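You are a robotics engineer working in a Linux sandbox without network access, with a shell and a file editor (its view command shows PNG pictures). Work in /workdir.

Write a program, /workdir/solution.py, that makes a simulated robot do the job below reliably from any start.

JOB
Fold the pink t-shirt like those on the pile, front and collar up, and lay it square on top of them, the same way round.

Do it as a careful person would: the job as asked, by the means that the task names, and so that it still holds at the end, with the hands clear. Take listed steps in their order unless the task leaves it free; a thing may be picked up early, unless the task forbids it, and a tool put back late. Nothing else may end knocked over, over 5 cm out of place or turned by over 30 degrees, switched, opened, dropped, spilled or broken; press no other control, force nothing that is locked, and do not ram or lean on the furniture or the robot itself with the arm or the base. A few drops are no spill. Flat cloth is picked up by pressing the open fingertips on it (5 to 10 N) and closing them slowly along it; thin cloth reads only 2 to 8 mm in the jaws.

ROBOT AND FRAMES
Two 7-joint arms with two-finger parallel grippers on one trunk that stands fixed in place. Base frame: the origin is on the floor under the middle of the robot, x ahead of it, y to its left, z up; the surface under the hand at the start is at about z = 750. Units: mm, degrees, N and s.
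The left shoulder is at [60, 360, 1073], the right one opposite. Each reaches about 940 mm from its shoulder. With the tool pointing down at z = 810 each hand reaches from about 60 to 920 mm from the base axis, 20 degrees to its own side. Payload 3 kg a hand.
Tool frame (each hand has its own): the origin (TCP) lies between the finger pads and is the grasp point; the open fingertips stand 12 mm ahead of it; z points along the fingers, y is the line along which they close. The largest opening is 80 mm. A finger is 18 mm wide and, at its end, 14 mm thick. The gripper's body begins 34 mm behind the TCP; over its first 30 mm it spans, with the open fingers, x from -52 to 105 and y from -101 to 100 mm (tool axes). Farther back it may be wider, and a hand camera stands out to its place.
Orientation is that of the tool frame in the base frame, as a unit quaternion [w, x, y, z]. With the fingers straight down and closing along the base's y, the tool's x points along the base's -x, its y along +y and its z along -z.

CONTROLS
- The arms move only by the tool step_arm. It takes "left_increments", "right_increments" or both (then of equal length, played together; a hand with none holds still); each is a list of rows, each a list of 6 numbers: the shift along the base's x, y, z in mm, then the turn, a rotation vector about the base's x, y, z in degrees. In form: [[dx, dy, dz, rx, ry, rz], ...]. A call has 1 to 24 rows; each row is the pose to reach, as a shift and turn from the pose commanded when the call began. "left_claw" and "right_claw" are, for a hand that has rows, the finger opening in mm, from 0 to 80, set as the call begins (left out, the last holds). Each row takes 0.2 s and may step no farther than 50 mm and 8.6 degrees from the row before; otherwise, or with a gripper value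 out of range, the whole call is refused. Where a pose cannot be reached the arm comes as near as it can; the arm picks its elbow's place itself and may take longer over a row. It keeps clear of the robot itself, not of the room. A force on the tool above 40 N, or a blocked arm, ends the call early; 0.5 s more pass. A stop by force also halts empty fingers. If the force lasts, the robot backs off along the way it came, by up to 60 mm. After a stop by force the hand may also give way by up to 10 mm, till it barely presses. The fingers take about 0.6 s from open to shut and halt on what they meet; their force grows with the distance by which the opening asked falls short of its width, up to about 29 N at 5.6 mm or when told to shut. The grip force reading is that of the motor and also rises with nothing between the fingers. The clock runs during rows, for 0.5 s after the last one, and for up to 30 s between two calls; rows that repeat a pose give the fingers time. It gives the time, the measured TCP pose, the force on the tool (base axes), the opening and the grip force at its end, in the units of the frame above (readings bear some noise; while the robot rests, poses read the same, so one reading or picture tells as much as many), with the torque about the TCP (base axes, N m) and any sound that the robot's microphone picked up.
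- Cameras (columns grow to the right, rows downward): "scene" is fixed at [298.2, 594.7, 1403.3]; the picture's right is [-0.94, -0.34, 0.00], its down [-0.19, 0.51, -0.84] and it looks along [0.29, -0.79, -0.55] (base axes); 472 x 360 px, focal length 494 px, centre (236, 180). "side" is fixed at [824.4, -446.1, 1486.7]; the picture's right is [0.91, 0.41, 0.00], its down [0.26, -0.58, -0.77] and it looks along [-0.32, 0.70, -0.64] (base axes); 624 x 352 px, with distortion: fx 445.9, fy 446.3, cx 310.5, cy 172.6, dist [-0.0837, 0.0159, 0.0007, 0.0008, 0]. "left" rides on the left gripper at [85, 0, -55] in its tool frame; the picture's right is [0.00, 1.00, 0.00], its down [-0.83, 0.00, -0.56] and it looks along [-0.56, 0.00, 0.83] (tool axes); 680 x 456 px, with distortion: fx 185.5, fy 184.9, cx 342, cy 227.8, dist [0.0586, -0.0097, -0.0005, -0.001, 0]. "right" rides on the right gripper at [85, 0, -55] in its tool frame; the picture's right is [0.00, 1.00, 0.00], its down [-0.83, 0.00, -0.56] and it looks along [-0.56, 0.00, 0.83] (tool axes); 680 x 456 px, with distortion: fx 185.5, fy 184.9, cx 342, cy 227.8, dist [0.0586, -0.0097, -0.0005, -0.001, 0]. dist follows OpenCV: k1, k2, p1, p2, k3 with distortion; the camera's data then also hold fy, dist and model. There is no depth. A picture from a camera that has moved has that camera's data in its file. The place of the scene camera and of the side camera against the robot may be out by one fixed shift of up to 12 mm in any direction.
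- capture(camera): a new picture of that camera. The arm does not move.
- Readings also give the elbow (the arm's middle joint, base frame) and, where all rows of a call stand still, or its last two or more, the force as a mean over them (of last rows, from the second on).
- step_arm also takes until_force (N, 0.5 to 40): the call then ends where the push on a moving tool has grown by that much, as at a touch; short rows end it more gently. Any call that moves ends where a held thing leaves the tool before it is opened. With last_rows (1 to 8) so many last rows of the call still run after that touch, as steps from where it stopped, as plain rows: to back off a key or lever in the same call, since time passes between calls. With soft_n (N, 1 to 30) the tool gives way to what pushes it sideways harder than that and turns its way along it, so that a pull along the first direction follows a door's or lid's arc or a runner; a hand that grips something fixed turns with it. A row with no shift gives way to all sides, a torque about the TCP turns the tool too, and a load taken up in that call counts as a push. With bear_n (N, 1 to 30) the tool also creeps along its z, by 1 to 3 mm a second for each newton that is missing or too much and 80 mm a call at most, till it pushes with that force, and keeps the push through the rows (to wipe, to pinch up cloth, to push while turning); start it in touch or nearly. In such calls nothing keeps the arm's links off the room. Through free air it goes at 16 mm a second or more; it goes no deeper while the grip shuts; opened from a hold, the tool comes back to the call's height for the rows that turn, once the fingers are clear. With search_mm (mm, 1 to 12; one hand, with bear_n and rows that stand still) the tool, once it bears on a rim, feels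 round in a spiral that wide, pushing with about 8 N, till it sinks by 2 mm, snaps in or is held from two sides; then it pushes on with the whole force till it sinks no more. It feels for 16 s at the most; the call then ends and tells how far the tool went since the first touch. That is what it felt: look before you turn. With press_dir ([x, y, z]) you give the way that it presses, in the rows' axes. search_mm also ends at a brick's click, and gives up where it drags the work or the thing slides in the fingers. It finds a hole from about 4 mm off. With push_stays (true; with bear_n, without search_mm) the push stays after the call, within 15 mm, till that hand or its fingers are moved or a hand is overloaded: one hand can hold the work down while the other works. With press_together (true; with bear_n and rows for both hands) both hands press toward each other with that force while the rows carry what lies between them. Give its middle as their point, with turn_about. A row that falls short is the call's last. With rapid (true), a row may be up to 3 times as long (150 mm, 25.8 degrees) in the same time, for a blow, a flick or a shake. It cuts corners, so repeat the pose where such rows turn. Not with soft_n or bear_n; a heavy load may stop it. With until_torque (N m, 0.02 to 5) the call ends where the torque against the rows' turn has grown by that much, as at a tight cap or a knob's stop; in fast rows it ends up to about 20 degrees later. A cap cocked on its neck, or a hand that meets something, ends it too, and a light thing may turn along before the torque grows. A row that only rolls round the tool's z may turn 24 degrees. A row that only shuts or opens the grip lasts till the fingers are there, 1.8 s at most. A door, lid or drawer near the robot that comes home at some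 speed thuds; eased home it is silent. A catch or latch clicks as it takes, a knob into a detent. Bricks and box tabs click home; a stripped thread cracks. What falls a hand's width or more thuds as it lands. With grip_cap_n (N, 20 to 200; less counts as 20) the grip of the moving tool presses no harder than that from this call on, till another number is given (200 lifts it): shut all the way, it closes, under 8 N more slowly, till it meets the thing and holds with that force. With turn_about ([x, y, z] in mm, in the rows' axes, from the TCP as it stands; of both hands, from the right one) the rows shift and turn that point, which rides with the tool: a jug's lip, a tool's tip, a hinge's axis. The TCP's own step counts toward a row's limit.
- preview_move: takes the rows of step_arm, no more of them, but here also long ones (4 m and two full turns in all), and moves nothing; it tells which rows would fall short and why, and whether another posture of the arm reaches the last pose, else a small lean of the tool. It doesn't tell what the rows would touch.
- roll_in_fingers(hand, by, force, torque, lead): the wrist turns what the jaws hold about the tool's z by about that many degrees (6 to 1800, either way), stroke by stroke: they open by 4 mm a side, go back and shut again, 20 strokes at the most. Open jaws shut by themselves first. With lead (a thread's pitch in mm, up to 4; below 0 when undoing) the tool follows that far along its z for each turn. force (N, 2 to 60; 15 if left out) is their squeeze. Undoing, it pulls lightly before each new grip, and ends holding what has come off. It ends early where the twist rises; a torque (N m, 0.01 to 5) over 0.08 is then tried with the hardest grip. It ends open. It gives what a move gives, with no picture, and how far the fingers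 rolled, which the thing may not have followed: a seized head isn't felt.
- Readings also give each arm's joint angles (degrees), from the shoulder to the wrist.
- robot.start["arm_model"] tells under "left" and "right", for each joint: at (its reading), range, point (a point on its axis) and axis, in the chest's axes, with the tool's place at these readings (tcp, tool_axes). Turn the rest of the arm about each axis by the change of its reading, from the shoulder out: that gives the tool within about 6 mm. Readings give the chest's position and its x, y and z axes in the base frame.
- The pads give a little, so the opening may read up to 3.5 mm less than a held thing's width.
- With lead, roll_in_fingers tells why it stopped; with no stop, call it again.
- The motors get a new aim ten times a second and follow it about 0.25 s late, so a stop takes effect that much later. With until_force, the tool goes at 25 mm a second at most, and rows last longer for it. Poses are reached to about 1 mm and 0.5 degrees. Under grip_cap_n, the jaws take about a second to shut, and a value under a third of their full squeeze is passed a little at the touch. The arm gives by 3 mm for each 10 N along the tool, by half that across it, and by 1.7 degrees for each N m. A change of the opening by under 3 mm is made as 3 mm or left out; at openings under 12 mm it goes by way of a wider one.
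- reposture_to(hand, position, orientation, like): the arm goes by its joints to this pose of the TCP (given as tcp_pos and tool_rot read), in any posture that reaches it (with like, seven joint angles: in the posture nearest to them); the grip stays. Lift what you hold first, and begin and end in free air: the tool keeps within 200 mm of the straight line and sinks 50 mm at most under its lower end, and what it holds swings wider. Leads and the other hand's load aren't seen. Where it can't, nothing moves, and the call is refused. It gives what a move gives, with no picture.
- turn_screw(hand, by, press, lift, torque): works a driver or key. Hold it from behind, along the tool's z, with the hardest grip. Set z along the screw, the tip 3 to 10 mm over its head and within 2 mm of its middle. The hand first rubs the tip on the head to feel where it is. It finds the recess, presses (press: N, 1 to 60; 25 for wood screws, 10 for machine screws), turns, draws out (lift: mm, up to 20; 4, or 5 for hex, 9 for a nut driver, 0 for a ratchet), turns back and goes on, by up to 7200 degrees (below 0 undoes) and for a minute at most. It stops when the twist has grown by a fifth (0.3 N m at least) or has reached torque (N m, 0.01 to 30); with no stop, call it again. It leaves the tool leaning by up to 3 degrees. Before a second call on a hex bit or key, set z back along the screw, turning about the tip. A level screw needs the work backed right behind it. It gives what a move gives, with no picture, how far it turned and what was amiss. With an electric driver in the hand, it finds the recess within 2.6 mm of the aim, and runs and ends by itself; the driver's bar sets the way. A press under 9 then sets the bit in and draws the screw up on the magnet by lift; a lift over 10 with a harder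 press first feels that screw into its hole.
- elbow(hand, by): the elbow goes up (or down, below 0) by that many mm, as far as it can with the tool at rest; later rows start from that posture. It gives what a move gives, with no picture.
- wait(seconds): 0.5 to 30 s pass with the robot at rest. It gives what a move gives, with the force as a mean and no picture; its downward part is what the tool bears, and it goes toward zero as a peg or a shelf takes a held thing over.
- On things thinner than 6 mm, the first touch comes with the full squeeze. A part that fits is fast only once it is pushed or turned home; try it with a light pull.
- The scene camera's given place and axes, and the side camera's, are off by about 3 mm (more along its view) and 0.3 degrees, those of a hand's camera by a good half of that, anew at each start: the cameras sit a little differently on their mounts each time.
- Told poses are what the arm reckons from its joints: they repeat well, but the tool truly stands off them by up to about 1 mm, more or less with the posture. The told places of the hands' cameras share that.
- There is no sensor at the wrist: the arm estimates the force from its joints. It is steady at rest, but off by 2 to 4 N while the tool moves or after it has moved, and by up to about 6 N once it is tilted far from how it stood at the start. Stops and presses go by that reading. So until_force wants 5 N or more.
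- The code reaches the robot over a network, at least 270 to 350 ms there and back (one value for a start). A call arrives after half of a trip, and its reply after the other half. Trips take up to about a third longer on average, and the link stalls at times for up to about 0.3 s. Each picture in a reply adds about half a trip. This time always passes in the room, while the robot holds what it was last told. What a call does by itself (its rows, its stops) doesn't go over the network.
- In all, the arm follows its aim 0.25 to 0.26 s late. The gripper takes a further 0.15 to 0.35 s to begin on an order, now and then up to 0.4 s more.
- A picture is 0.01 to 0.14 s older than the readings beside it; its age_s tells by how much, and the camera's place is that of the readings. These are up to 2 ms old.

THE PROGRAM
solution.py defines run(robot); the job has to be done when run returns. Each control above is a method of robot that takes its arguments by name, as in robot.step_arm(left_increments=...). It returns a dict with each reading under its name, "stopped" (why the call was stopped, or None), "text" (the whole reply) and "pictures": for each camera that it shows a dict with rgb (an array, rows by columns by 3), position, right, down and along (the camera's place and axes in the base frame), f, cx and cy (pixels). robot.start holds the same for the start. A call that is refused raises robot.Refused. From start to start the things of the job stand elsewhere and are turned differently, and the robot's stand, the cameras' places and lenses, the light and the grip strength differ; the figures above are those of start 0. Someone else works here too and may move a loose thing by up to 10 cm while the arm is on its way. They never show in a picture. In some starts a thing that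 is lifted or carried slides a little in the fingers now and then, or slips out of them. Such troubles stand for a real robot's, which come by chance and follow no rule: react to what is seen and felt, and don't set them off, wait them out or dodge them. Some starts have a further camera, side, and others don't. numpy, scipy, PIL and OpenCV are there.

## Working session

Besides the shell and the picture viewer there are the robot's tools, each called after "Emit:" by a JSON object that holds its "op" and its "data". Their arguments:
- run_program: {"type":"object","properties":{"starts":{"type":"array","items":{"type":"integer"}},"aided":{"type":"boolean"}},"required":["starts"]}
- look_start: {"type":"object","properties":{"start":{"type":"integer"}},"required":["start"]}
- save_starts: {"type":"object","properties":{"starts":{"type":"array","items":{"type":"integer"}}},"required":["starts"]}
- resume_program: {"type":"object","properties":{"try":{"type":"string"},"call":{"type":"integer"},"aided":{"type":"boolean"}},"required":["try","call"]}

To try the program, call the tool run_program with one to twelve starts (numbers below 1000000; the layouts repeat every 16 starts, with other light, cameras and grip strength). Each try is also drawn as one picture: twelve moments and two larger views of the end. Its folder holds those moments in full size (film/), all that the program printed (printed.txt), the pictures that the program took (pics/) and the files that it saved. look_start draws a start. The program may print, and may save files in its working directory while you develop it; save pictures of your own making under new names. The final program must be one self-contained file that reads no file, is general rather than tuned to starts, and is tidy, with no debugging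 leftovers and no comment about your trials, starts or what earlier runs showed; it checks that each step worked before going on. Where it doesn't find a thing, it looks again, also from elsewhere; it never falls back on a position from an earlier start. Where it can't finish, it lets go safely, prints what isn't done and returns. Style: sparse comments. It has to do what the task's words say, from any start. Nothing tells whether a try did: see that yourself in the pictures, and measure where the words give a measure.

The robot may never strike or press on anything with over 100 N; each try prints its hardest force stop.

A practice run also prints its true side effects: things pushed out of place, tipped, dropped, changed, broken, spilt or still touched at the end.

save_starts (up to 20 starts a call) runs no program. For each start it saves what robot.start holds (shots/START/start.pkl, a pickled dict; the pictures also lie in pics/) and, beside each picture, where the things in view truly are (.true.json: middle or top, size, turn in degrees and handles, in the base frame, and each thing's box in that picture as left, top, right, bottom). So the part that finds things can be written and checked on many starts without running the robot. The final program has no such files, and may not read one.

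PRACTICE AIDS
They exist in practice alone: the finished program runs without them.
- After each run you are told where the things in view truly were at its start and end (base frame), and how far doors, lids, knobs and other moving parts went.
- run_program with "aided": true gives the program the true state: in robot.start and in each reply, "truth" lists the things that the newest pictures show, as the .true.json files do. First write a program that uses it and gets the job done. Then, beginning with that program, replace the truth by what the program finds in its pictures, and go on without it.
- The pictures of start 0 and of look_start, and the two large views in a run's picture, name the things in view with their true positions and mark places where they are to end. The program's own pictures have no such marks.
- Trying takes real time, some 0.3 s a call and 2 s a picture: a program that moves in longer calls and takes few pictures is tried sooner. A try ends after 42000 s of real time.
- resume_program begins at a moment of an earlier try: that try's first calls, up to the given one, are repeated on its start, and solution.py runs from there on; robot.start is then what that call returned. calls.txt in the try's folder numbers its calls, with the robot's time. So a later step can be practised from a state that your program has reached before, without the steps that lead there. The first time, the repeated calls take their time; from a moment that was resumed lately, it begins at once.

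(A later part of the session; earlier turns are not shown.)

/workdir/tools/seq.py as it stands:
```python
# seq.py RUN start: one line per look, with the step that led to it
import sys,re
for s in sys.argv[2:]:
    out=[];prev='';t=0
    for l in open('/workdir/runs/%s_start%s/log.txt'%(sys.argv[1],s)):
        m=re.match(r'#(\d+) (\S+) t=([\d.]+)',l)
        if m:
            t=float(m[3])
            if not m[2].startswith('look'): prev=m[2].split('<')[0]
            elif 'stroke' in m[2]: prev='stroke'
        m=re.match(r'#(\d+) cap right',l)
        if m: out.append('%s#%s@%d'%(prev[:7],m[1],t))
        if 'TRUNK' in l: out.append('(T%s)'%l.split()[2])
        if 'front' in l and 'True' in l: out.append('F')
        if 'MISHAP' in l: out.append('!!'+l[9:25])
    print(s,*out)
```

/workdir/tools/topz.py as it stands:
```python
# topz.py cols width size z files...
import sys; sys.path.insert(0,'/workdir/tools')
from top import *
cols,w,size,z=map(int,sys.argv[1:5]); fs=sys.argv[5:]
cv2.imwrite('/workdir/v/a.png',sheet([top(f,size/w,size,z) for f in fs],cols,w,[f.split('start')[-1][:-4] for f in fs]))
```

Emit:
{"op": "run_program", "data": {"starts": [112,113,114,117,118,121,124,125,127,119,122,123], "aided": true}}

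```text
start 112: the program ran to its end; ended at 294 s after 100 calls; force stops 0; side effects: pink tee is still touched; picture: runs/016_start112/film.png
truly, at the start (base frame, mm): pink t-shirt middle [602.0, 41.0, 772.0], its own corners (two of the hem, then the upper outer ends) [[549.0, 25.0, 753.0], [607.0, 46.0, 752.0], [627.0, -25.0, 751.0], [574.0, 161.0, 751.0]], the middle of its top edge [652.0, 70.0, 752.0], 22% lying open; folded teal t-shirt middle [540.0, -414.0, 781.0], turned -89.0 degrees; folded cream t-shirt middle [550.0, -410.0, 760.0], turned -91.0 degrees
truly, at the end (base frame, mm): pink t-shirt middle [635.0, -5.0, 755.0], its own corners (two of the hem, then the upper outer ends) [[435.0, -164.0, 755.0], [423.0, 155.0, 756.0], [766.0, 150.0, 769.0], [746.0, -165.0, 751.0]], the middle of its top edge [828.0, -9.0, 752.0], 88% lying open; folded cream t-shirt middle [550.0, -410.0, 760.0], turned -91.0 degrees; folded teal t-shirt middle [540.0, -414.0, 781.0], turned -89.0 degrees
truly, parts that move: door lever turns from 0 (shut) to 40 (open) degrees: -0 at the start, -0 to -0 on the way, -0 at the end
cap 294 5878

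start 113: the program ran to its end; ended at 250 s after 103 calls; force stops 0; side effects: none; picture: runs/016_start113/film.png
truly, at the start (base frame, mm): pink t-shirt middle [644.0, 26.0, 772.0], its own corners (two of the hem, then the upper outer ends) [[592.0, 6.0, 753.0], [649.0, 31.0, 752.0], [672.0, -38.0, 751.0], [608.0, 144.0, 751.0]], the middle of its top edge [692.0, 58.0, 752.0], 22% lying open; folded teal t-shirt middle [640.0, -414.0, 781.0], turned -89.0 degrees; folded cream t-shirt middle [650.0, -410.0, 760.0], turned -91.0 degrees
truly, at the end (base frame, mm): pink t-shirt middle [650.0, -412.0, 815.0], its own corners (two of the hem, then the upper outer ends) [[724.0, -316.0, 795.0], [707.0, -455.0, 793.0], [702.0, -385.0, 830.0], [679.0, -438.0, 821.0]], the middle of its top edge [734.0, -423.0, 793.0], 23% lying open; folded teal t-shirt middle [640.0, -414.0, 781.0], turned -89.0 degrees; folded cream t-shirt middle [650.0, -410.0, 760.0], turned -91.0 degrees; perforated press basket middle [705.0, -660.0, 775.0], turned -90.0 degrees; black press plate middle [595.0, -675.0, 765.0], turned -90.0 degrees
done 249 4950

start 114: the program ran to its end; ended at 238 s after 104 calls; force stops 0; side effects: none; picture: runs/016_start114/film.png
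truly, at the start (base frame, mm): pink t-shirt middle [646.0, -221.0, 772.0], its own corners (two of the hem, then the upper outer ends) [[605.0, -259.0, 753.0], [648.0, -214.0, 752.0], [696.0, -270.0, 751.0], [569.0, -125.0, 751.0]], the middle of its top edge [679.0, -174.0, 752.0], 21% lying open; folded teal t-shirt middle [540.0, -664.0, 781.0], turned -89.0 degrees; folded cream t-shirt middle [550.0, -660.0, 760.0], turned -91.0 degrees
truly, at the end (base frame, mm): pink t-shirt middle [530.0, -664.0, 808.0], its own corners (two of the hem, then the upper outer ends) [[626.0, -578.0, 798.0], [658.0, -735.0, 800.0], [534.0, -622.0, 807.0], [503.0, -693.0, 808.0]], the middle of its top edge [655.0, -678.0, 810.0], 27% lying open; folded teal t-shirt middle [540.0, -664.0, 781.0], turned -89.0 degrees; folded cream t-shirt middle [550.0, -660.0, 760.0], turned -91.0 degrees; perforated press basket middle [605.0, -910.0, 775.0], turned -90.0 degrees; black press plate middle [495.0, -925.0, 765.0], turned -90.0 degrees
truly, parts that move: door lever turns from 0 (shut) to 40 (open) degrees: -0 at the start, -0 to -0 on the way, -0 at the end
done 238 4579

start 117: the program ran to its end; ended at 199 s after 86 calls; force stops 0; side effects: none; picture: runs/016_start117/film.png
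truly, at the start (base frame, mm): pink t-shirt middle [587.0, -282.0, 772.0], its own corners (two of the hem, then the upper outer ends) [[532.0, -290.0, 753.0], [592.0, -278.0, 752.0], [601.0, -351.0, 751.0], [577.0, -159.0, 751.0]], the middle of its top edge [641.0, -261.0, 752.0], 22% lying open; folded teal t-shirt middle [540.0, -714.0, 781.0], turned -89.0 degrees; folded cream t-shirt middle [550.0, -710.0, 760.0], turned -91.0 degrees
truly, at the end (base frame, mm): pink t-shirt middle [531.0, -721.0, 808.0], its own corners (two of the hem, then the upper outer ends) [[650.0, -664.0, 803.0], [653.0, -785.0, 800.0], [515.0, -670.0, 822.0], [524.0, -781.0, 806.0]], the middle of its top edge [643.0, -709.0, 793.0], 24% lying open; folded teal t-shirt middle [540.0, -714.0, 781.0], turned -89.0 degrees; folded cream t-shirt middle [550.0, -710.0, 760.0], turned -91.0 degrees; perforated press basket middle [605.0, -960.0, 775.0], turned -90.0 degrees; black press plate middle [495.0, -975.0, 765.0], turned -90.0 degrees
done 198 3997

start 118: the program ran to its end; ended at 196 s after 84 calls; force stops 0; side effects: none; picture: runs/016_start118/film.png
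truly, at the start (base frame, mm): pink t-shirt middle [650.0, -221.0, 772.0], its own corners (two of the hem, then the upper outer ends) [[607.0, -256.0, 753.0], [653.0, -215.0, 752.0], [698.0, -273.0, 751.0], [579.0, -121.0, 751.0]], the middle of its top edge [686.0, -176.0, 752.0], 22% lying open; folded teal t-shirt middle [590.0, -614.0, 781.0], turned -89.0 degrees; folded cream t-shirt middle [600.0, -610.0, 760.0], turned -91.0 degrees
truly, at the end (base frame, mm): pink t-shirt middle [578.0, -615.0, 807.0], its own corners (two of the hem, then the upper outer ends) [[692.0, -559.0, 806.0], [709.0, -674.0, 809.0], [569.0, -577.0, 813.0], [580.0, -663.0, 797.0]], the middle of its top edge [687.0, -609.0, 805.0], 26% lying open; folded teal t-shirt middle [590.0, -614.0, 781.0], turned -89.0 degrees; folded cream t-shirt middle [600.0, -610.0, 760.0], turned -91.0 degrees; perforated press basket middle [655.0, -860.0, 775.0], turned -90.0 degrees; black press plate middle [545.0, -875.0, 765.0], turned -90.0 degrees
done 195 4134

start 121: the program ran to its end; ended at 278 s after 105 calls; force stops 0; side effects: none; picture: runs/016_start121/film.png
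truly, at the start (base frame, mm): pink t-shirt middle [644.0, -182.0, 772.0], its own corners (two of the hem, then the upper outer ends) [[598.0, -213.0, 753.0], [648.0, -175.0, 752.0], [687.0, -237.0, 751.0], [582.0, -75.0, 751.0]], the middle of its top edge [684.0, -139.0, 752.0], 22% lying open; folded teal t-shirt middle [590.0, -664.0, 781.0], turned -89.0 degrees; folded cream t-shirt middle [600.0, -660.0, 760.0], turned -91.0 degrees
truly, at the end (base frame, mm): pink t-shirt middle [564.0, -670.0, 807.0], its own corners (two of the hem, then the upper outer ends) [[690.0, -581.0, 804.0], [672.0, -777.0, 785.0], [553.0, -632.0, 809.0], [563.0, -694.0, 800.0]], the middle of its top edge [672.0, -685.0, 793.0], 29% lying open; folded teal t-shirt middle [590.0, -664.0, 781.0], turned -89.0 degrees; folded cream t-shirt middle [600.0, -660.0, 760.0], turned -91.0 degrees; perforated press basket middle [655.0, -910.0, 775.0], turned -90.0 degrees; black press plate middle [545.0, -925.0, 765.0], turned -90.0 degrees
done 277 5231

start 124: the program ran to its end; ended at 263 s after 111 calls; force stops 0; side effects: none; picture: runs/016_start124/film.png
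truly, at the start (base frame, mm): pink t-shirt middle [607.0, 29.0, 772.0], its own corners (two of the hem, then the upper outer ends) [[558.0, 4.0, 753.0], [611.0, 35.0, 752.0], [643.0, -31.0, 751.0], [558.0, 142.0, 752.0]], the middle of its top edge [651.0, 66.0, 752.0], 22% lying open; folded teal t-shirt middle [540.0, -414.0, 781.0], turned -89.0 degrees; folded cream t-shirt middle [550.0, -410.0, 760.0], turned -91.0 degrees; light switch rocker middle [985.0, 200.0, 1193.0], turned to 7.0 degrees (shut -7.0, open 7.0)
truly, at the end (base frame, mm): pink t-shirt middle [558.0, -414.0, 812.0], its own corners (two of the hem, then the upper outer ends) [[607.0, -395.0, 793.0], [659.0, -484.0, 786.0], [594.0, -379.0, 833.0], [619.0, -407.0, 813.0]], the middle of its top edge [633.0, -414.0, 799.0], 25% lying open; folded teal t-shirt middle [540.0, -414.0, 781.0], turned -89.0 degrees; folded cream t-shirt middle [550.0, -410.0, 760.0], turned -91.0 degrees; perforated press basket middle [605.0, -660.0, 775.0], turned -90.0 degrees; black press plate middle [495.0, -675.0, 765.0], turned -90.0 degrees
truly, parts that move: light switch rocker turns from -7 (shut) to 7 (open) degrees: 7 at the start, 7 to 7 on the way, 7 at the end; door lever turns from 0 (shut) to 40 (open) degrees: -0 at the start, -0 to -0 on the way, -0 at the end
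done 262 5095

start 125: the program ran to its end; ended at 279 s after 115 calls; force stops 0; side effects: none; picture: runs/016_start125/film.png
truly, at the start (base frame, mm): pink t-shirt middle [701.0, -206.0, 772.0], its own corners (two of the hem, then the upper outer ends) [[661.0, -244.0, 753.0], [703.0, -199.0, 752.0], [752.0, -254.0, 751.0], [622.0, -111.0, 752.0]], the middle of its top edge [733.0, -158.0, 752.0], 22% lying open; folded teal t-shirt middle [640.0, -614.0, 781.0], turned -89.0 degrees; folded cream t-shirt middle [650.0, -610.0, 760.0], turned -91.0 degrees
truly, at the end (base frame, mm): pink t-shirt middle [652.0, -125.0, 759.0], its own corners (two of the hem, then the upper outer ends) [[806.0, 52.0, 760.0], [827.0, -63.0, 775.0], [587.0, -124.0, 764.0], [608.0, -203.0, 777.0]], the middle of its top edge [465.0, -206.0, 752.0], 51% lying open
trouble the shirt would not fold 279 5262

start 127: the program ran to its end; ended at 245 s after 99 calls; force stops 0; side effects: none; picture: runs/016_start127/film.png
truly, at the start (base frame, mm): pink t-shirt middle [668.0, -224.0, 772.0], its own corners (two of the hem, then the upper outer ends) [[615.0, -240.0, 753.0], [673.0, -219.0, 752.0], [692.0, -290.0, 751.0], [641.0, -104.0, 751.0]], the middle of its top edge [719.0, -196.0, 752.0], 22% lying open; folded teal t-shirt middle [640.0, -664.0, 781.0], turned -89.0 degrees; folded cream t-shirt middle [650.0, -660.0, 760.0], turned -91.0 degrees
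truly, at the end (base frame, mm): pink t-shirt middle [611.0, -673.0, 808.0], its own corners (two of the hem, then the upper outer ends) [[714.0, -621.0, 806.0], [697.0, -781.0, 771.0], [635.0, -632.0, 821.0], [615.0, -730.0, 796.0]], the middle of its top edge [733.0, -667.0, 794.0], 25% lying open; folded teal t-shirt middle [640.0, -661.0, 781.0], turned -89.0 degrees; folded cream t-shirt middle [650.0, -658.0, 760.0], turned -92.0 degrees; perforated press basket middle [705.0, -910.0, 775.0], turned -90.0 degrees; black press plate middle [595.0, -925.0, 765.0], turned -90.0 degrees
done 244 4721

start 119: the program ran to its end; ended at 211 s after 85 calls; force stops 0; side effects: none; picture: runs/016_start119/film.png
truly, at the start (base frame, mm): pink t-shirt middle [570.0, -221.0, 772.0], its own corners (two of the hem, then the upper outer ends) [[520.0, -246.0, 753.0], [574.0, -215.0, 752.0], [605.0, -282.0, 751.0], [522.0, -108.0, 751.0]], the middle of its top edge [615.0, -184.0, 752.0], 22% lying open; folded teal t-shirt middle [540.0, -614.0, 781.0], turned -89.0 degrees; folded cream t-shirt middle [550.0, -610.0, 760.0], turned -91.0 degrees
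truly, at the end (base frame, mm): pink t-shirt middle [552.0, -619.0, 814.0], its own corners (two of the hem, then the upper outer ends) [[652.0, -561.0, 792.0], [653.0, -657.0, 792.0], [601.0, -607.0, 814.0], [605.0, -599.0, 817.0]], the middle of its top edge [649.0, -607.0, 816.0], 24% lying open; folded teal t-shirt middle [540.0, -614.0, 781.0], turned -89.0 degrees; folded cream t-shirt middle [550.0, -610.0, 760.0], turned -91.0 degrees; perforated press basket middle [605.0, -860.0, 775.0], turned -90.0 degrees; black press plate middle [495.0, -875.0, 765.0], turned -90.0 degrees
done 211 4370

start 122: the program ran to its end; ended at 293 s after 112 calls; force stops 0; side effects: none; picture: runs/016_start122/film.png
truly, at the start (base frame, mm): pink t-shirt middle [550.0, -251.0, 772.0], its own corners (two of the hem, then the upper outer ends) [[496.0, -264.0, 753.0], [555.0, -246.0, 752.0], [570.0, -318.0, 751.0], [529.0, -130.0, 752.0]], the middle of its top edge [602.0, -226.0, 752.0], 22% lying open; folded teal t-shirt middle [490.0, -614.0, 781.0], turned -89.0 degrees; folded cream t-shirt middle [500.0, -610.0, 760.0], turned -91.0 degrees
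truly, at the end (base frame, mm): pink t-shirt middle [474.0, -621.0, 810.0], its own corners (two of the hem, then the upper outer ends) [[622.0, -573.0, 798.0], [562.0, -656.0, 801.0], [499.0, -561.0, 808.0], [486.0, -670.0, 817.0]], the middle of its top edge [583.0, -633.0, 800.0], 24% lying open; folded teal t-shirt middle [490.0, -615.0, 781.0], turned -89.0 degrees; folded cream t-shirt middle [500.0, -610.0, 760.0], turned -91.0 degrees; perforated press basket middle [555.0, -860.0, 775.0], turned -90.0 degrees; black press plate middle [445.0, -875.0, 765.0], turned -90.0 degrees; steel juice pan middle [538.0, -975.0, 760.0], turned -90.0 degrees; white drain disc middle [405.0, -975.0, 754.0], turned -90.0 degrees; small juice glass middle [340.0, -1065.0, 771.0], turned -90.0 degrees
cap 293 5605

start 123: the program ran to its end; ended at 177 s after 77 calls; force stops 0; side effects: none; picture: runs/016_start123/film.png
truly, at the start (base frame, mm): pink t-shirt middle [590.0, -245.0, 772.0], its own corners (two of the hem, then the upper outer ends) [[537.0, -264.0, 753.0], [594.0, -240.0, 752.0], [617.0, -310.0, 751.0], [557.0, -127.0, 752.0]], the middle of its top edge [639.0, -215.0, 752.0], 22% lying open; folded teal t-shirt middle [490.0, -615.0, 781.0], turned -89.0 degrees; folded cream t-shirt middle [500.0, -611.0, 760.0], turned -91.0 degrees
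truly, at the end (base frame, mm): pink t-shirt middle [457.0, -608.0, 807.0], its own corners (two of the hem, then the upper outer ends) [[544.0, -500.0, 775.0], [556.0, -692.0, 806.0], [459.0, -568.0, 814.0], [462.0, -643.0, 806.0]], the middle of its top edge [561.0, -625.0, 793.0], 27% lying open; folded teal t-shirt middle [490.0, -615.0, 781.0], turned -89.0 degrees; folded cream t-shirt middle [500.0, -611.0, 760.0], turned -91.0 degrees; perforated press basket middle [555.0, -860.0, 775.0], turned -90.0 degrees; black press plate middle [445.0, -875.0, 765.0], turned -90.0 degrees
truly, parts that move: door lever turns from 0 (shut) to 40 (open) degrees: -0 at the start, -0 to -0 on the way, -0 at the end
done 177 3435
```

```bash
cd /workdir && cp src/job.py src/job_016.py && cp src/shirt.py src/shirt_016.py && python tools/seq.py 016 112 113 114 117 118 119 121 122 123 124 125 127; for s in 112 113 114 117 118 119 121 122 123 124 125 127; do echo == $s; grep -E "VARIANT|SLAB|pushed|MISHAP" runs/016_start$s/log.txt | cut -c1-130; done
```

```text
112 #3@2 find_pi#5@6 (T13.3) take_lo#11@22 stretch#25@60 (T23.7) stretch#34@87 (T24.8) stretch#43@112 (T23.0) take_lo#53@147 stretch#61@170 (T22.5) stretch#69@196 (T13.3) stretch#77@219 (T14.9) take_lo#82@234 stretch#95@271 (T9.2)
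113 #3@2 find_pi#5@5 (T12.6) take_lo#9@17 stretch#23@55 (T21.0) take_lo#35@86 stretch#43@108 (T22.4) stretch#52@132 (T8.3) lay_by_#59@151 (T3.0) fold#66@165 fold#73@178 fold#80@192 fold#87@205 fold#94@227 find_pi#96@230 inspect#103@249
114 #3@2 find_pi#5@5 (T12.6) take_lo#14@32 stretch#22@51 (T31.2) stretch#30@75 (T15.8) stretch#41@98 (T8.2) lay_by_#49@117 (T3.0) fold#56@133 fold#63@148 fold#70@160 fold#77@176 fold#86@195 find_pi#88@198 inspect#95@218 inspect#98@225 inspect#101@231 inspect#104@237
117 #3@2 find_pi#5@5 (T14.3) take_lo#14@34 stretch#23@54 (T24.1) stretch#31@76 (T9.2) lay_by_#38@95 (T3.9) fold#45@109 push#49@118 fold#56@129 push#60@138 fold#68@158 find_pi#70@161 inspect#77@178 inspect#80@184 inspect#83@191 inspect#86@198
118 #3@2 find_pi#5@5 (T12.6) take_lo#15@37 stretch#23@57 (T25.0) stretch#34@83 (T10.0) lay_by_#42@104 (T3.4) fold#49@118 push#53@127 fold#60@140 push#64@149 fold#71@167 find_pi#73@170 inspect#81@188 inspect#84@195
119 #3@2 find_pi#5@4 (T12.6) take_lo#14@36 stretch#22@56 (T21.9) stretch#31@77 (T8.1) lay_by_#38@96 (T3.8) fold#45@114 fold#53@132 push#57@141 fold#66@166 find_pi#68@168 inspect#76@188 inspect#79@196 inspect#82@203 inspect#85@210
121 #3@2 find_pi#5@6 (T12.7) take_lo#14@35 stretch#22@59 (T25.2) take_lo#32@91 stretch#40@113 (T32.3) stretch#48@136 (T7.0) lay_by_#55@160 (T3.6) fold#62@175 push#66@184 fold#73@197 push#77@206 fold#87@232 find_pi#89@235 inspect#96@255 inspect#99@262 inspect#102@269 inspect#105@277
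122 #3@1 find_pi#5@4 (T14.4) take_lo#14@35 stretch#23@57 (T37.0) lay_by_#30@80 (T20.9) stretch#39@108 (T32.8) stretch#49@132 (T9.9) stretch#58@157 (T13.6) stretch#69@182 (T7.5) lay_by_#76@204 (T3.6) fold#84@222 fold#92@241 fold#100@264 find_pi#102@267 inspect#111@288
123 #3@2 find_pi#5@5 (T14.7) take_lo#14@31 stretch#22@53 (T7.9) lay_by_#29@71 (T2.6) fold#36@83 push#40@92 fold#47@104 push#51@112 fold#59@133 find_pi#61@136 inspect#68@156 inspect#71@163 inspect#74@170 inspect#77@176
124 #3@2 find_pi#5@5 (T12.5) take_lo#10@21 stretch#23@61 (T22.1) take_lo#34@95 stretch#43@115 (T22.2) stretch#52@139 (T10.3) lay_by_#60@161 (T3.0) fold#67@172 fold#74@183 fold#82@199 push#86@207 fold#93@223 find_pi#95@226 inspect#102@243 inspect#105@249 inspect#108@256 inspect#111@262
125 #3@2 find_pi#5@5 (T13.3) take_lo#14@33 stretch#23@57 (T20.4) stretch#31@82 (T25.1) stretch#41@109 (T22.3) take_lo#51@145 stretch#60@163 (T9.2) F lay_by_#68@186 (T3.8) fold#76@200 fold#85@219 fold#93@238 fold#100@255 !!an arm fell shor !!an arm fell shor !!an arm fell shor !!an arm fell shor !!an arm fell shor !!an arm fell shor !!stopped in row 2 !!an arm fell shor !!stopped in row 2 !!stopped in row 2 !!stopped in row 2 !!stopped in row 2 !!stopped in row 2 !!stopped in row 2 !!stopped in row 2
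127 #3@2 find_pi#5@6 (T13.7) take_lo#13@31 stretch#21@53 (T27.4) take_lo#29@81 stretch#37@103 (T9.6) F lay_by_#44@122 (T3.1) fold#51@138 fold#58@151 fold#65@165 fold#73@181 fold#81@201 find_pi#83@204 inspect#90@223 inspect#93@231 inspect#96@238 inspect#99@244
== 112
VARIANT both False (28, 0, 0.5) (20, 30) 45 10.0 alone False (0, 10, 44) 40.0 40.0
== 113
VARIANT both False (0, 0, 0.9) (20, 30) 45 3.0 alone False (0, 6, 40) 40.0 40.0
  SLAB [633.5,2.7] angle 181.9 LxW 420.7 175.1 over 7.2 fill 94.9
  SLAB [530.1,-4.8] angle 186.2 LxW 206.8 180.1 over 4.3 fill 96.3
  SLAB [652.3,-411.1] angle -1.1 LxW 219.3 178.0 over 13.3 fill 88.2
== 114
VARIANT both False (28, 0, 0.5) (20, 30) 45 3.0 alone True (0, 16, 50) 0.0 40.0
  SLAB [605,-165.4] angle 197.8 LxW 405.2 190.8 over 7.7 fill 91.8
  SLAB [520.8,-193.3] angle 200.7 LxW 218.0 185.2 over 11.0 fill 90.9
  SLAB [542.7,-668.2] angle -3.2 LxW 225.0 204.9 over 7.1 fill 87.1
  pushed [594.6,-771.1] [-0,1] 13.9
  SLAB [542.1,-668.7] angle -2.6 LxW 225.5 202.1 over 7.5 fill 87.8
  pushed [595.2,-770.3] [-0,1] 13.8
  SLAB [542.6,-668.7] angle -2.1 LxW 224.7 202.1 over 6.8 fill 88.1
  pushed [596.2,-770.2] [-0,1] 13.4
  SLAB [542.5,-668.4] angle -2.4 LxW 225.1 202.1 over 7.4 fill 87.9
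== 117
VARIANT both False (8, 30, 0.6) (20, 30) 45 3.0 alone False (0, 10, 44) 0.0 70.0
  pushed [755.5,-270.9] [-0.3,0.9] 57.8
  pushed [683.2,-65] [0.3,-0.9] 58.3
  SLAB [559.1,-217.5] angle 198.7 LxW 426.7 178.8 over 20.1 fill 99.7
  SLAB [459.5,-253.7] angle 197.9 LxW 204.1 182.0 over 12.2 fill 99.5
  SLAB [544.9,-723.3] angle -0.6 LxW 223.7 172.0 over 4.8 fill 95.4
  pushed [600.9,-810] [-0,1] 19.9
  SLAB [545.4,-722] angle 0.6 LxW 224.2 168.0 over 6.9 fill 95.4
  pushed [603.3,-804] [-0,1] 17.5
  SLAB [546.5,-721.2] angle 1.3 LxW 223.5 168.0 over 7.2 fill 95.0
  pushed [605,-801.8] [-0,1] 16.1
  SLAB [547.2,-721.2] angle 1.2 LxW 225.0 168.0 over 7.1 fill 94.7
== 118
VARIANT both False (12, 0, 0.25) (14, 22) 30 10.0 alone False (0, 6, 40) 40.0 70.0
  pushed [793.8,-196.3] [-0.3,1] 59.9
  pushed [729.9,15.8] [0.3,-1] 61.4
  SLAB [595.7,-131.7] angle 196.6 LxW 431.3 187.3 over 11.7 fill 98.0
  SLAB [489,-159.8] angle 195.9 LxW 211.7 179.1 over 16.1 fill 101.9
  SLAB [590.3,-607.7] angle 4.8 LxW 227.2 182.6 over 6.4 fill 92.9
  pushed [641.5,-517.7] [0,-1] 13.7
  SLAB [590,-609.8] angle 3.2 LxW 227.1 180.3 over 7.8 fill 93.2
== 119
VARIANT both True (0, 0, 0.5) (20, 30) 1 3.0 alone False (0, 10, 44) 40.0 70.0
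  pushed [733.4,-70.2] [-0.7,0.8] 51.7
  SLAB [556.3,-99.3] angle 220.0 LxW 418.7 180.2 over 10.2 fill 98.9
  SLAB [475.7,-158.9] angle 220.2 LxW 211.0 182.1 over 6.2 fill 94.4
  SLAB [554.2,-626.4] angle 5.4 LxW 235.9 172.3 over 10.6 fill 86.9
  pushed [489.6,-718.5] [-0,1] 21.6
  SLAB [553.1,-623.8] angle 3.9 LxW 235.0 167.2 over 7.0 fill 87.6
  pushed [486.3,-711.7] [-0,1] 17.0
  SLAB [553.2,-623.7] angle 3.9 LxW 234.9 166.9 over 7.3 fill 87.7
  pushed [486.6,-711.4] [-0,1] 16.9
  SLAB [553,-622.9] angle 4.7 LxW 235.2 167.5 over 7.4 fill 87.2
== 121
VARIANT both False (8, 30, 0.6) (14, 22) 30 3.0 alone True (0, 16, 50) 40.0 70.0
  pushed [718.5,-3.1] [0.4,-0.9] 60.7
  pushed [798.5,-212.1] [-0.4,0.9] 62.9
  SLAB [602.2,-167.1] angle 201.4 LxW 421.2 186.0 over 24.6 fill 100.8
  SLAB [511.8,-204] angle 198.1 LxW 209.7 181.8 over 7.6 fill 91.4
  SLAB [576.7,-664.2] angle -1.6 LxW 210.8 206.2 over 8.1 fill 91.9
  pushed [472.1,-661.2] [1,0] 13.5
  SLAB [577.3,-663.9] angle -1.2 LxW 210.1 205.6 over 7.9 fill 92.5
  pushed [472.3,-661.8] [1,0] 12.9
  SLAB [577.3,-663.9] angle -1.2 LxW 210.1 206.1 over 7.6 fill 92.3
  pushed [472.3,-661.6] [1,0] 12.9
  SLAB [577.3,-664.5] angle -1.2 LxW 210.1 204.9 over 7.6 fill 92.9
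== 122
VARIANT both True (0, 0, 0.5) (20, 30) 45 10.0 alone False (0, 6, 40) 0.0 70.0
  SLAB [531.8,-104.6] angle 220.5 LxW 430.6 171.6 over 7.9 fill 99.2
  SLAB [431.5,-185.2] angle 221.1 LxW 226.9 172.8 over 2.6 fill 91.7
  SLAB [492.4,-624.9] angle -3.1 LxW 232.0 166.2 over 6.9 fill 89.8
  pushed [548.9,-710.2] [-0,1] 20.5
== 123
VARIANT both False (12, 0, 0.25) (20, 30) 45 3.0 alone True (0, 16, 50) 0.0 70.0
  pushed [791,-209.4] [-0.3,0.9] 66.4
  pushed [714.1,4.6] [0.3,-0.9] 58.9
  SLAB [591,-156] angle 198.3 LxW 428.7 184.8 over 9.5 fill 97.5
  SLAB [494.5,-186.1] angle 194.7 LxW 221.8 178.7 over 6.3 fill 93.4
  SLAB [476.2,-610.1] angle 3.0 LxW 222.5 190.9 over 11.3 fill 93.0
  pushed [366,-615.9] [1,0] 14.5
  SLAB [476.9,-609.9] angle 2.5 LxW 221.3 191.6 over 10.9 fill 92.9
  pushed [367.2,-614.6] [1,0] 13.8
  SLAB [477,-610.3] angle 3.0 LxW 220.6 191.7 over 11.0 fill 93.2
  pushed [367.8,-616.1] [1,0] 13.7
  SLAB [477.1,-610.2] angle 3.1 LxW 221.0 191.4 over 11.0 fill 93.2
== 124
VARIANT both False (8, 30, 0.6) (20, 30) 1 3.0 alone False (0, 10, 44) 0.0 40.0
  pushed [749.9,103] [0,-1] 62.5
  SLAB [596.3,-16.3] angle 182.9 LxW 426.7 190.3 over 9.2 fill 97.4
  SLAB [486.2,-19.8] angle 180.5 LxW 217.4 194.0 over 8.9 fill 97.2
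  SLAB [555.6,-420.4] angle 2.0 LxW 225.0 194.4 over 6.9 fill 88.0
  pushed [616.5,-513.4] [-0,1] 13.5
  SLAB [555.4,-418.2] angle 5.2 LxW 224.2 190.3 over 6.9 fill 88.1
  pushed [496.7,-514.3] [-0,1] 14.5
  SLAB [555.9,-418.2] angle 3.3 LxW 224.1 187.1 over 6.4 fill 89.2
  pushed [494,-508.8] [-0,1] 12.4
  SLAB [555.3,-417.9] angle 3.2 LxW 224.9 185.3 over 6.0 fill 89.8
== 125
VARIANT both False (28, 0, 0.5) (14, 22) 30 10.0 alone False (0, 6, 40) 0.0 40.0
  SLAB [656.4,-123.3] angle 208.2 LxW 423.4 186.8 over 11.8 fill 94.9
  MISHAP an arm fell short
  MISHAP an arm fell short
  MISHAP an arm fell short
  MISHAP an arm fell short
  MISHAP an arm fell short
  MISHAP an arm fell short
  MISHAP stopped in row 2 (left hand): the arm was blocked (arm near the other arm); the commanded pose is now the measured one
  MISHAP an arm fell short
  MISHAP stopped in row 2 (left hand): the arm was blocked (arm near the other arm); the commanded pose is now the measured one
  MISHAP stopped in row 2 (left hand): the arm was blocked (arm near the other arm); the commanded pose is now the measured one
  MISHAP stopped in row 2 (left hand): the arm was blocked (arm near the other arm); the commanded pose is now the measured one
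  MISHAP stopped in row 2 (left hand): the arm was blocked (arm near the other arm); the commanded pose is now the measured one
  MISHAP stopped in row 2 (left hand): the arm was blocked (arm near the other arm); the commanded pose is now the measured one
  MISHAP stopped in row 2 (left hand): the arm was blocked (arm near the other arm); the commanded pose is now the measured one
  MISHAP stopped in row 2 (left hand): the arm was blocked (arm near the other arm); the commanded pose is now the measured one
== 127
VARIANT both False (0, 0, 0.9) (20, 30) 1 3.0 alone True (0, 16, 50) 40.0 40.0
  SLAB [651.3,-152.2] angle 208.7 LxW 428.0 169.9 over 6.1 fill 95.5
  SLAB [556.7,-202.6] angle 207.6 LxW 214.5 171.4 over 4.9 fill 92.2
  SLAB [622.2,-686.6] angle 355.6 LxW 216.7 179.3 over 6.0 fill 94.8
  pushed [668.7,-778.7] [-0,1] 30.9
  SLAB [621.9,-682.9] angle 356.0 LxW 217.2 176.4 over 7.5 fill 95.8
  pushed [669.2,-773] [-0,1] 26.9
  SLAB [622.2,-682.2] angle 356.0 LxW 216.9 176.4 over 7.0 fill 95.7
  pushed [669.5,-772.1] [-0,1] 26.2
  SLAB [622,-682.5] angle 356.3 LxW 217.5 176.4 over 7.6 fill 95.5
```

```bash
cd /workdir && fs=""; for s in 113 114 117 118 119 121 122 123 124 127; do fs="$fs $(ls runs/016_start$s/cap*_right.pkl | tail -1)"; done; python tools/topz.py 4 380 380 812 $fs
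```

```text
(no output)
```

View /workdir/v/a.png

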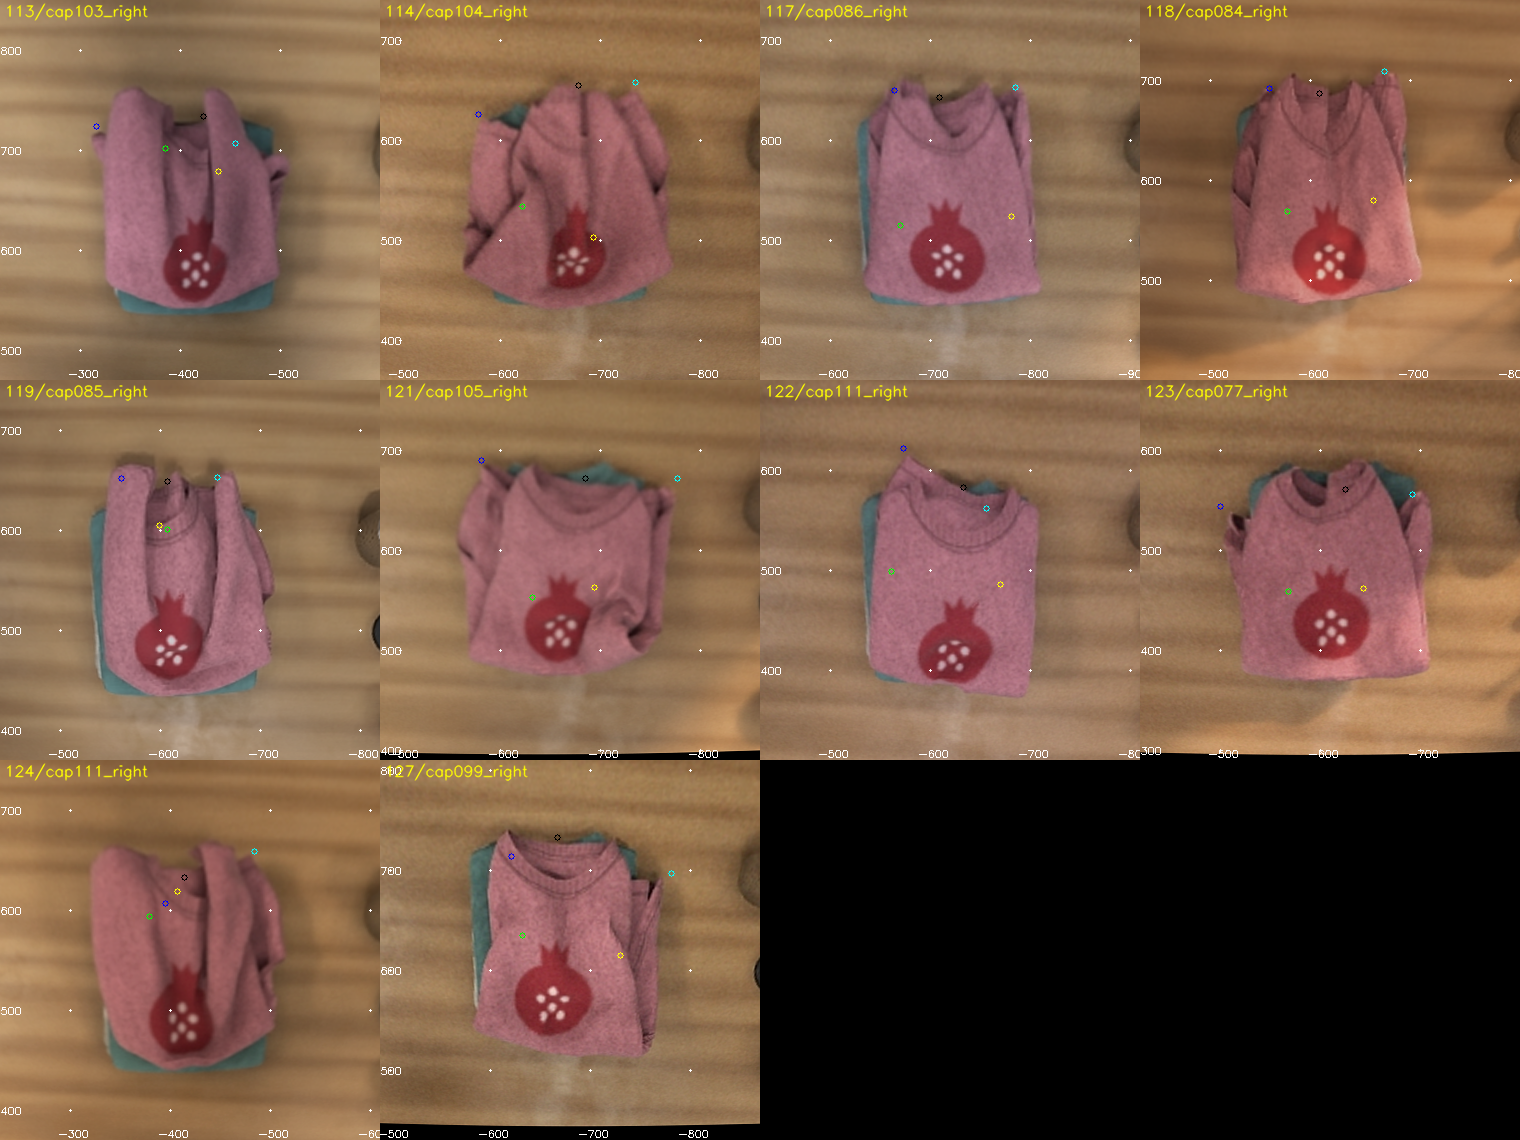

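```bash
cd /workdir && f() { printf "runs/016_start%s/cap%03d_right.pkl " $1 $2; }; python tools/topz.py 6 300 540 758 $(f 113 59; f 113 66; f 113 73; f 113 80; f 113 87; f 113 94; f 114 49; f 114 56; f 114 63; f 114 70; f 114 77; f 114 86; f 117 38; f 117 45; f 117 49; f 117 56; f 117 60; f 117 68; f 118 42; f 118 49; f 118 53; f 118 60; f 118 64; f 118 71)
```

```text
(no output)
```

View /workdir/v/a.png

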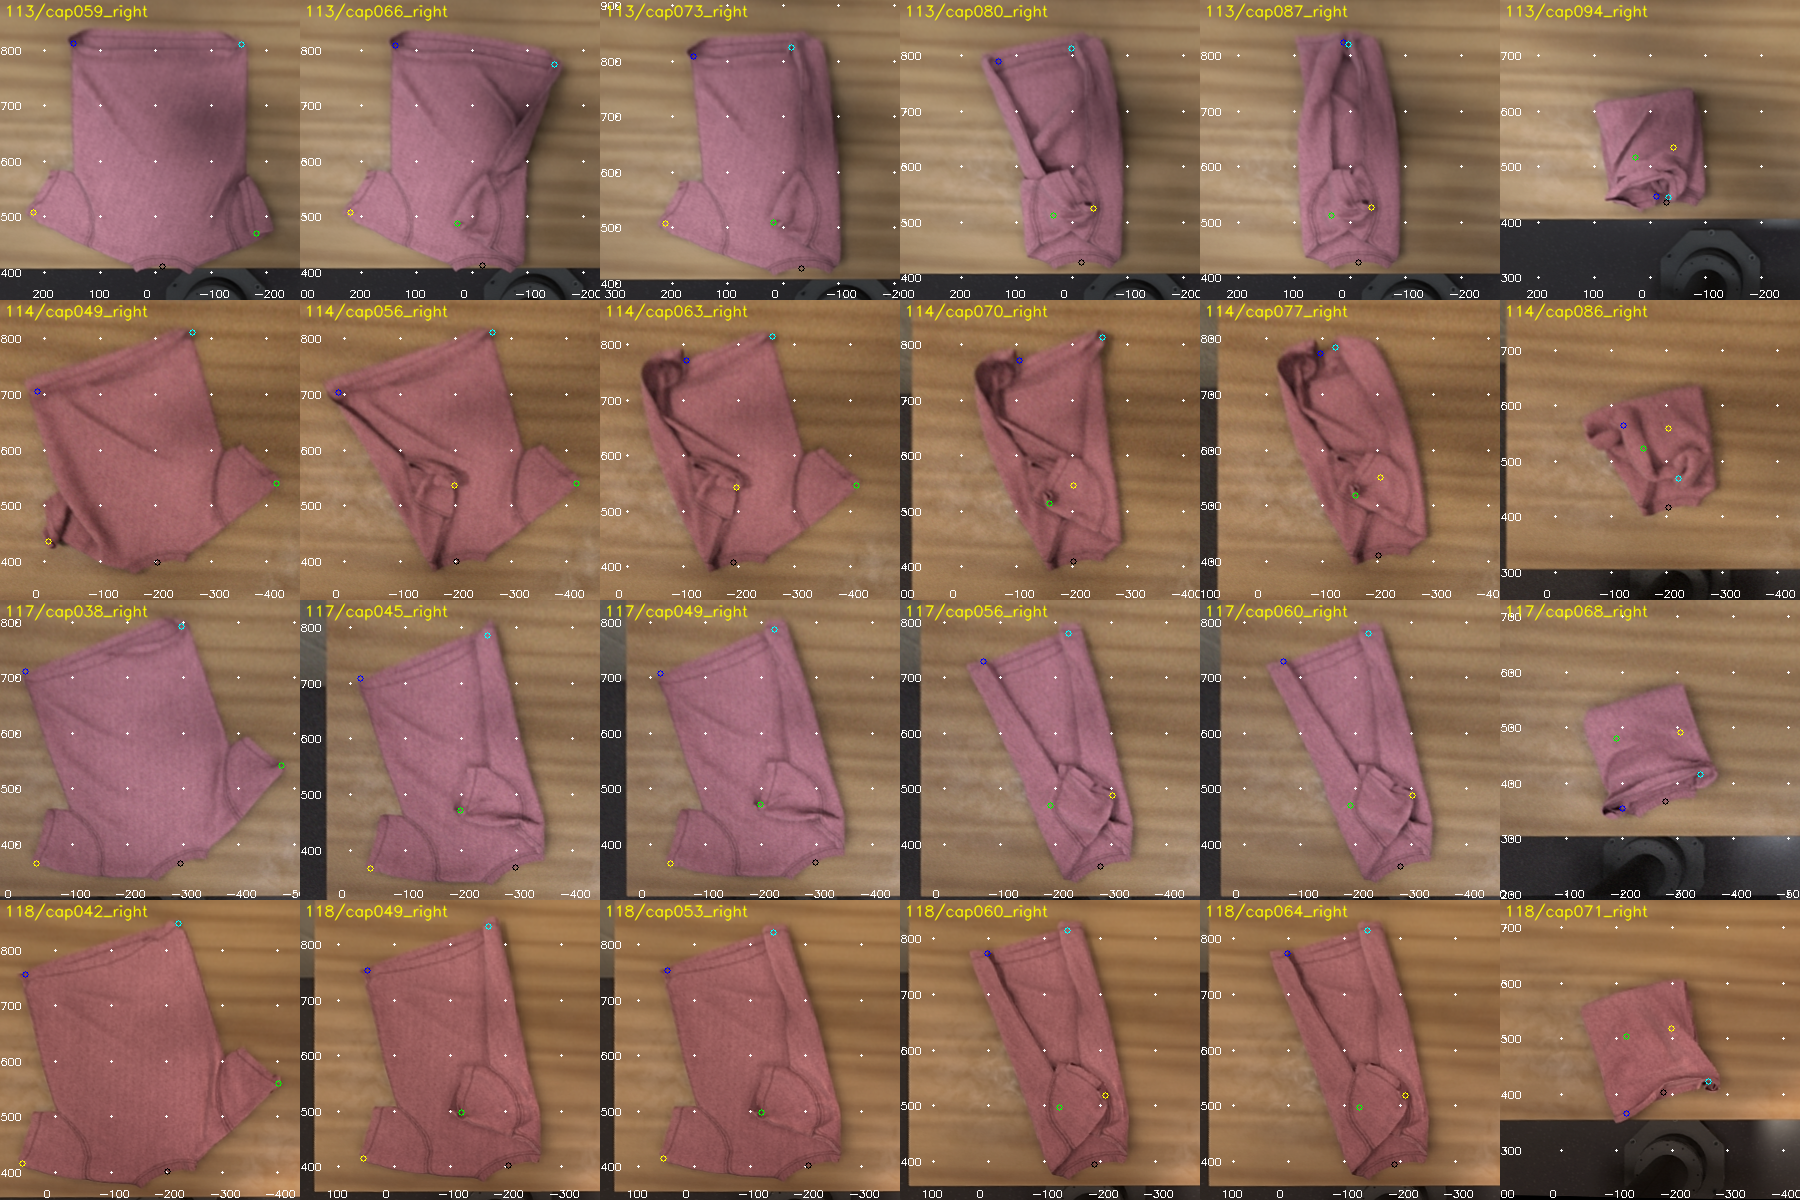

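```bash
cd /workdir && f() { printf "runs/016_start%s/cap%03d_right.pkl " $1 $2; }; python tools/topz.py 6 300 540 758 $(f 121 55; f 121 62; f 121 66; f 121 73; f 121 77; f 121 87; f 123 29; f 123 36; f 123 40; f 123 47; f 123 51; f 123 59; f 124 60; f 124 67; f 124 74; f 124 82; f 124 86; f 124 93; f 127 44; f 127 51; f 127 58; f 127 65; f 127 73; f 127 81)
```

```text
(no output)
```

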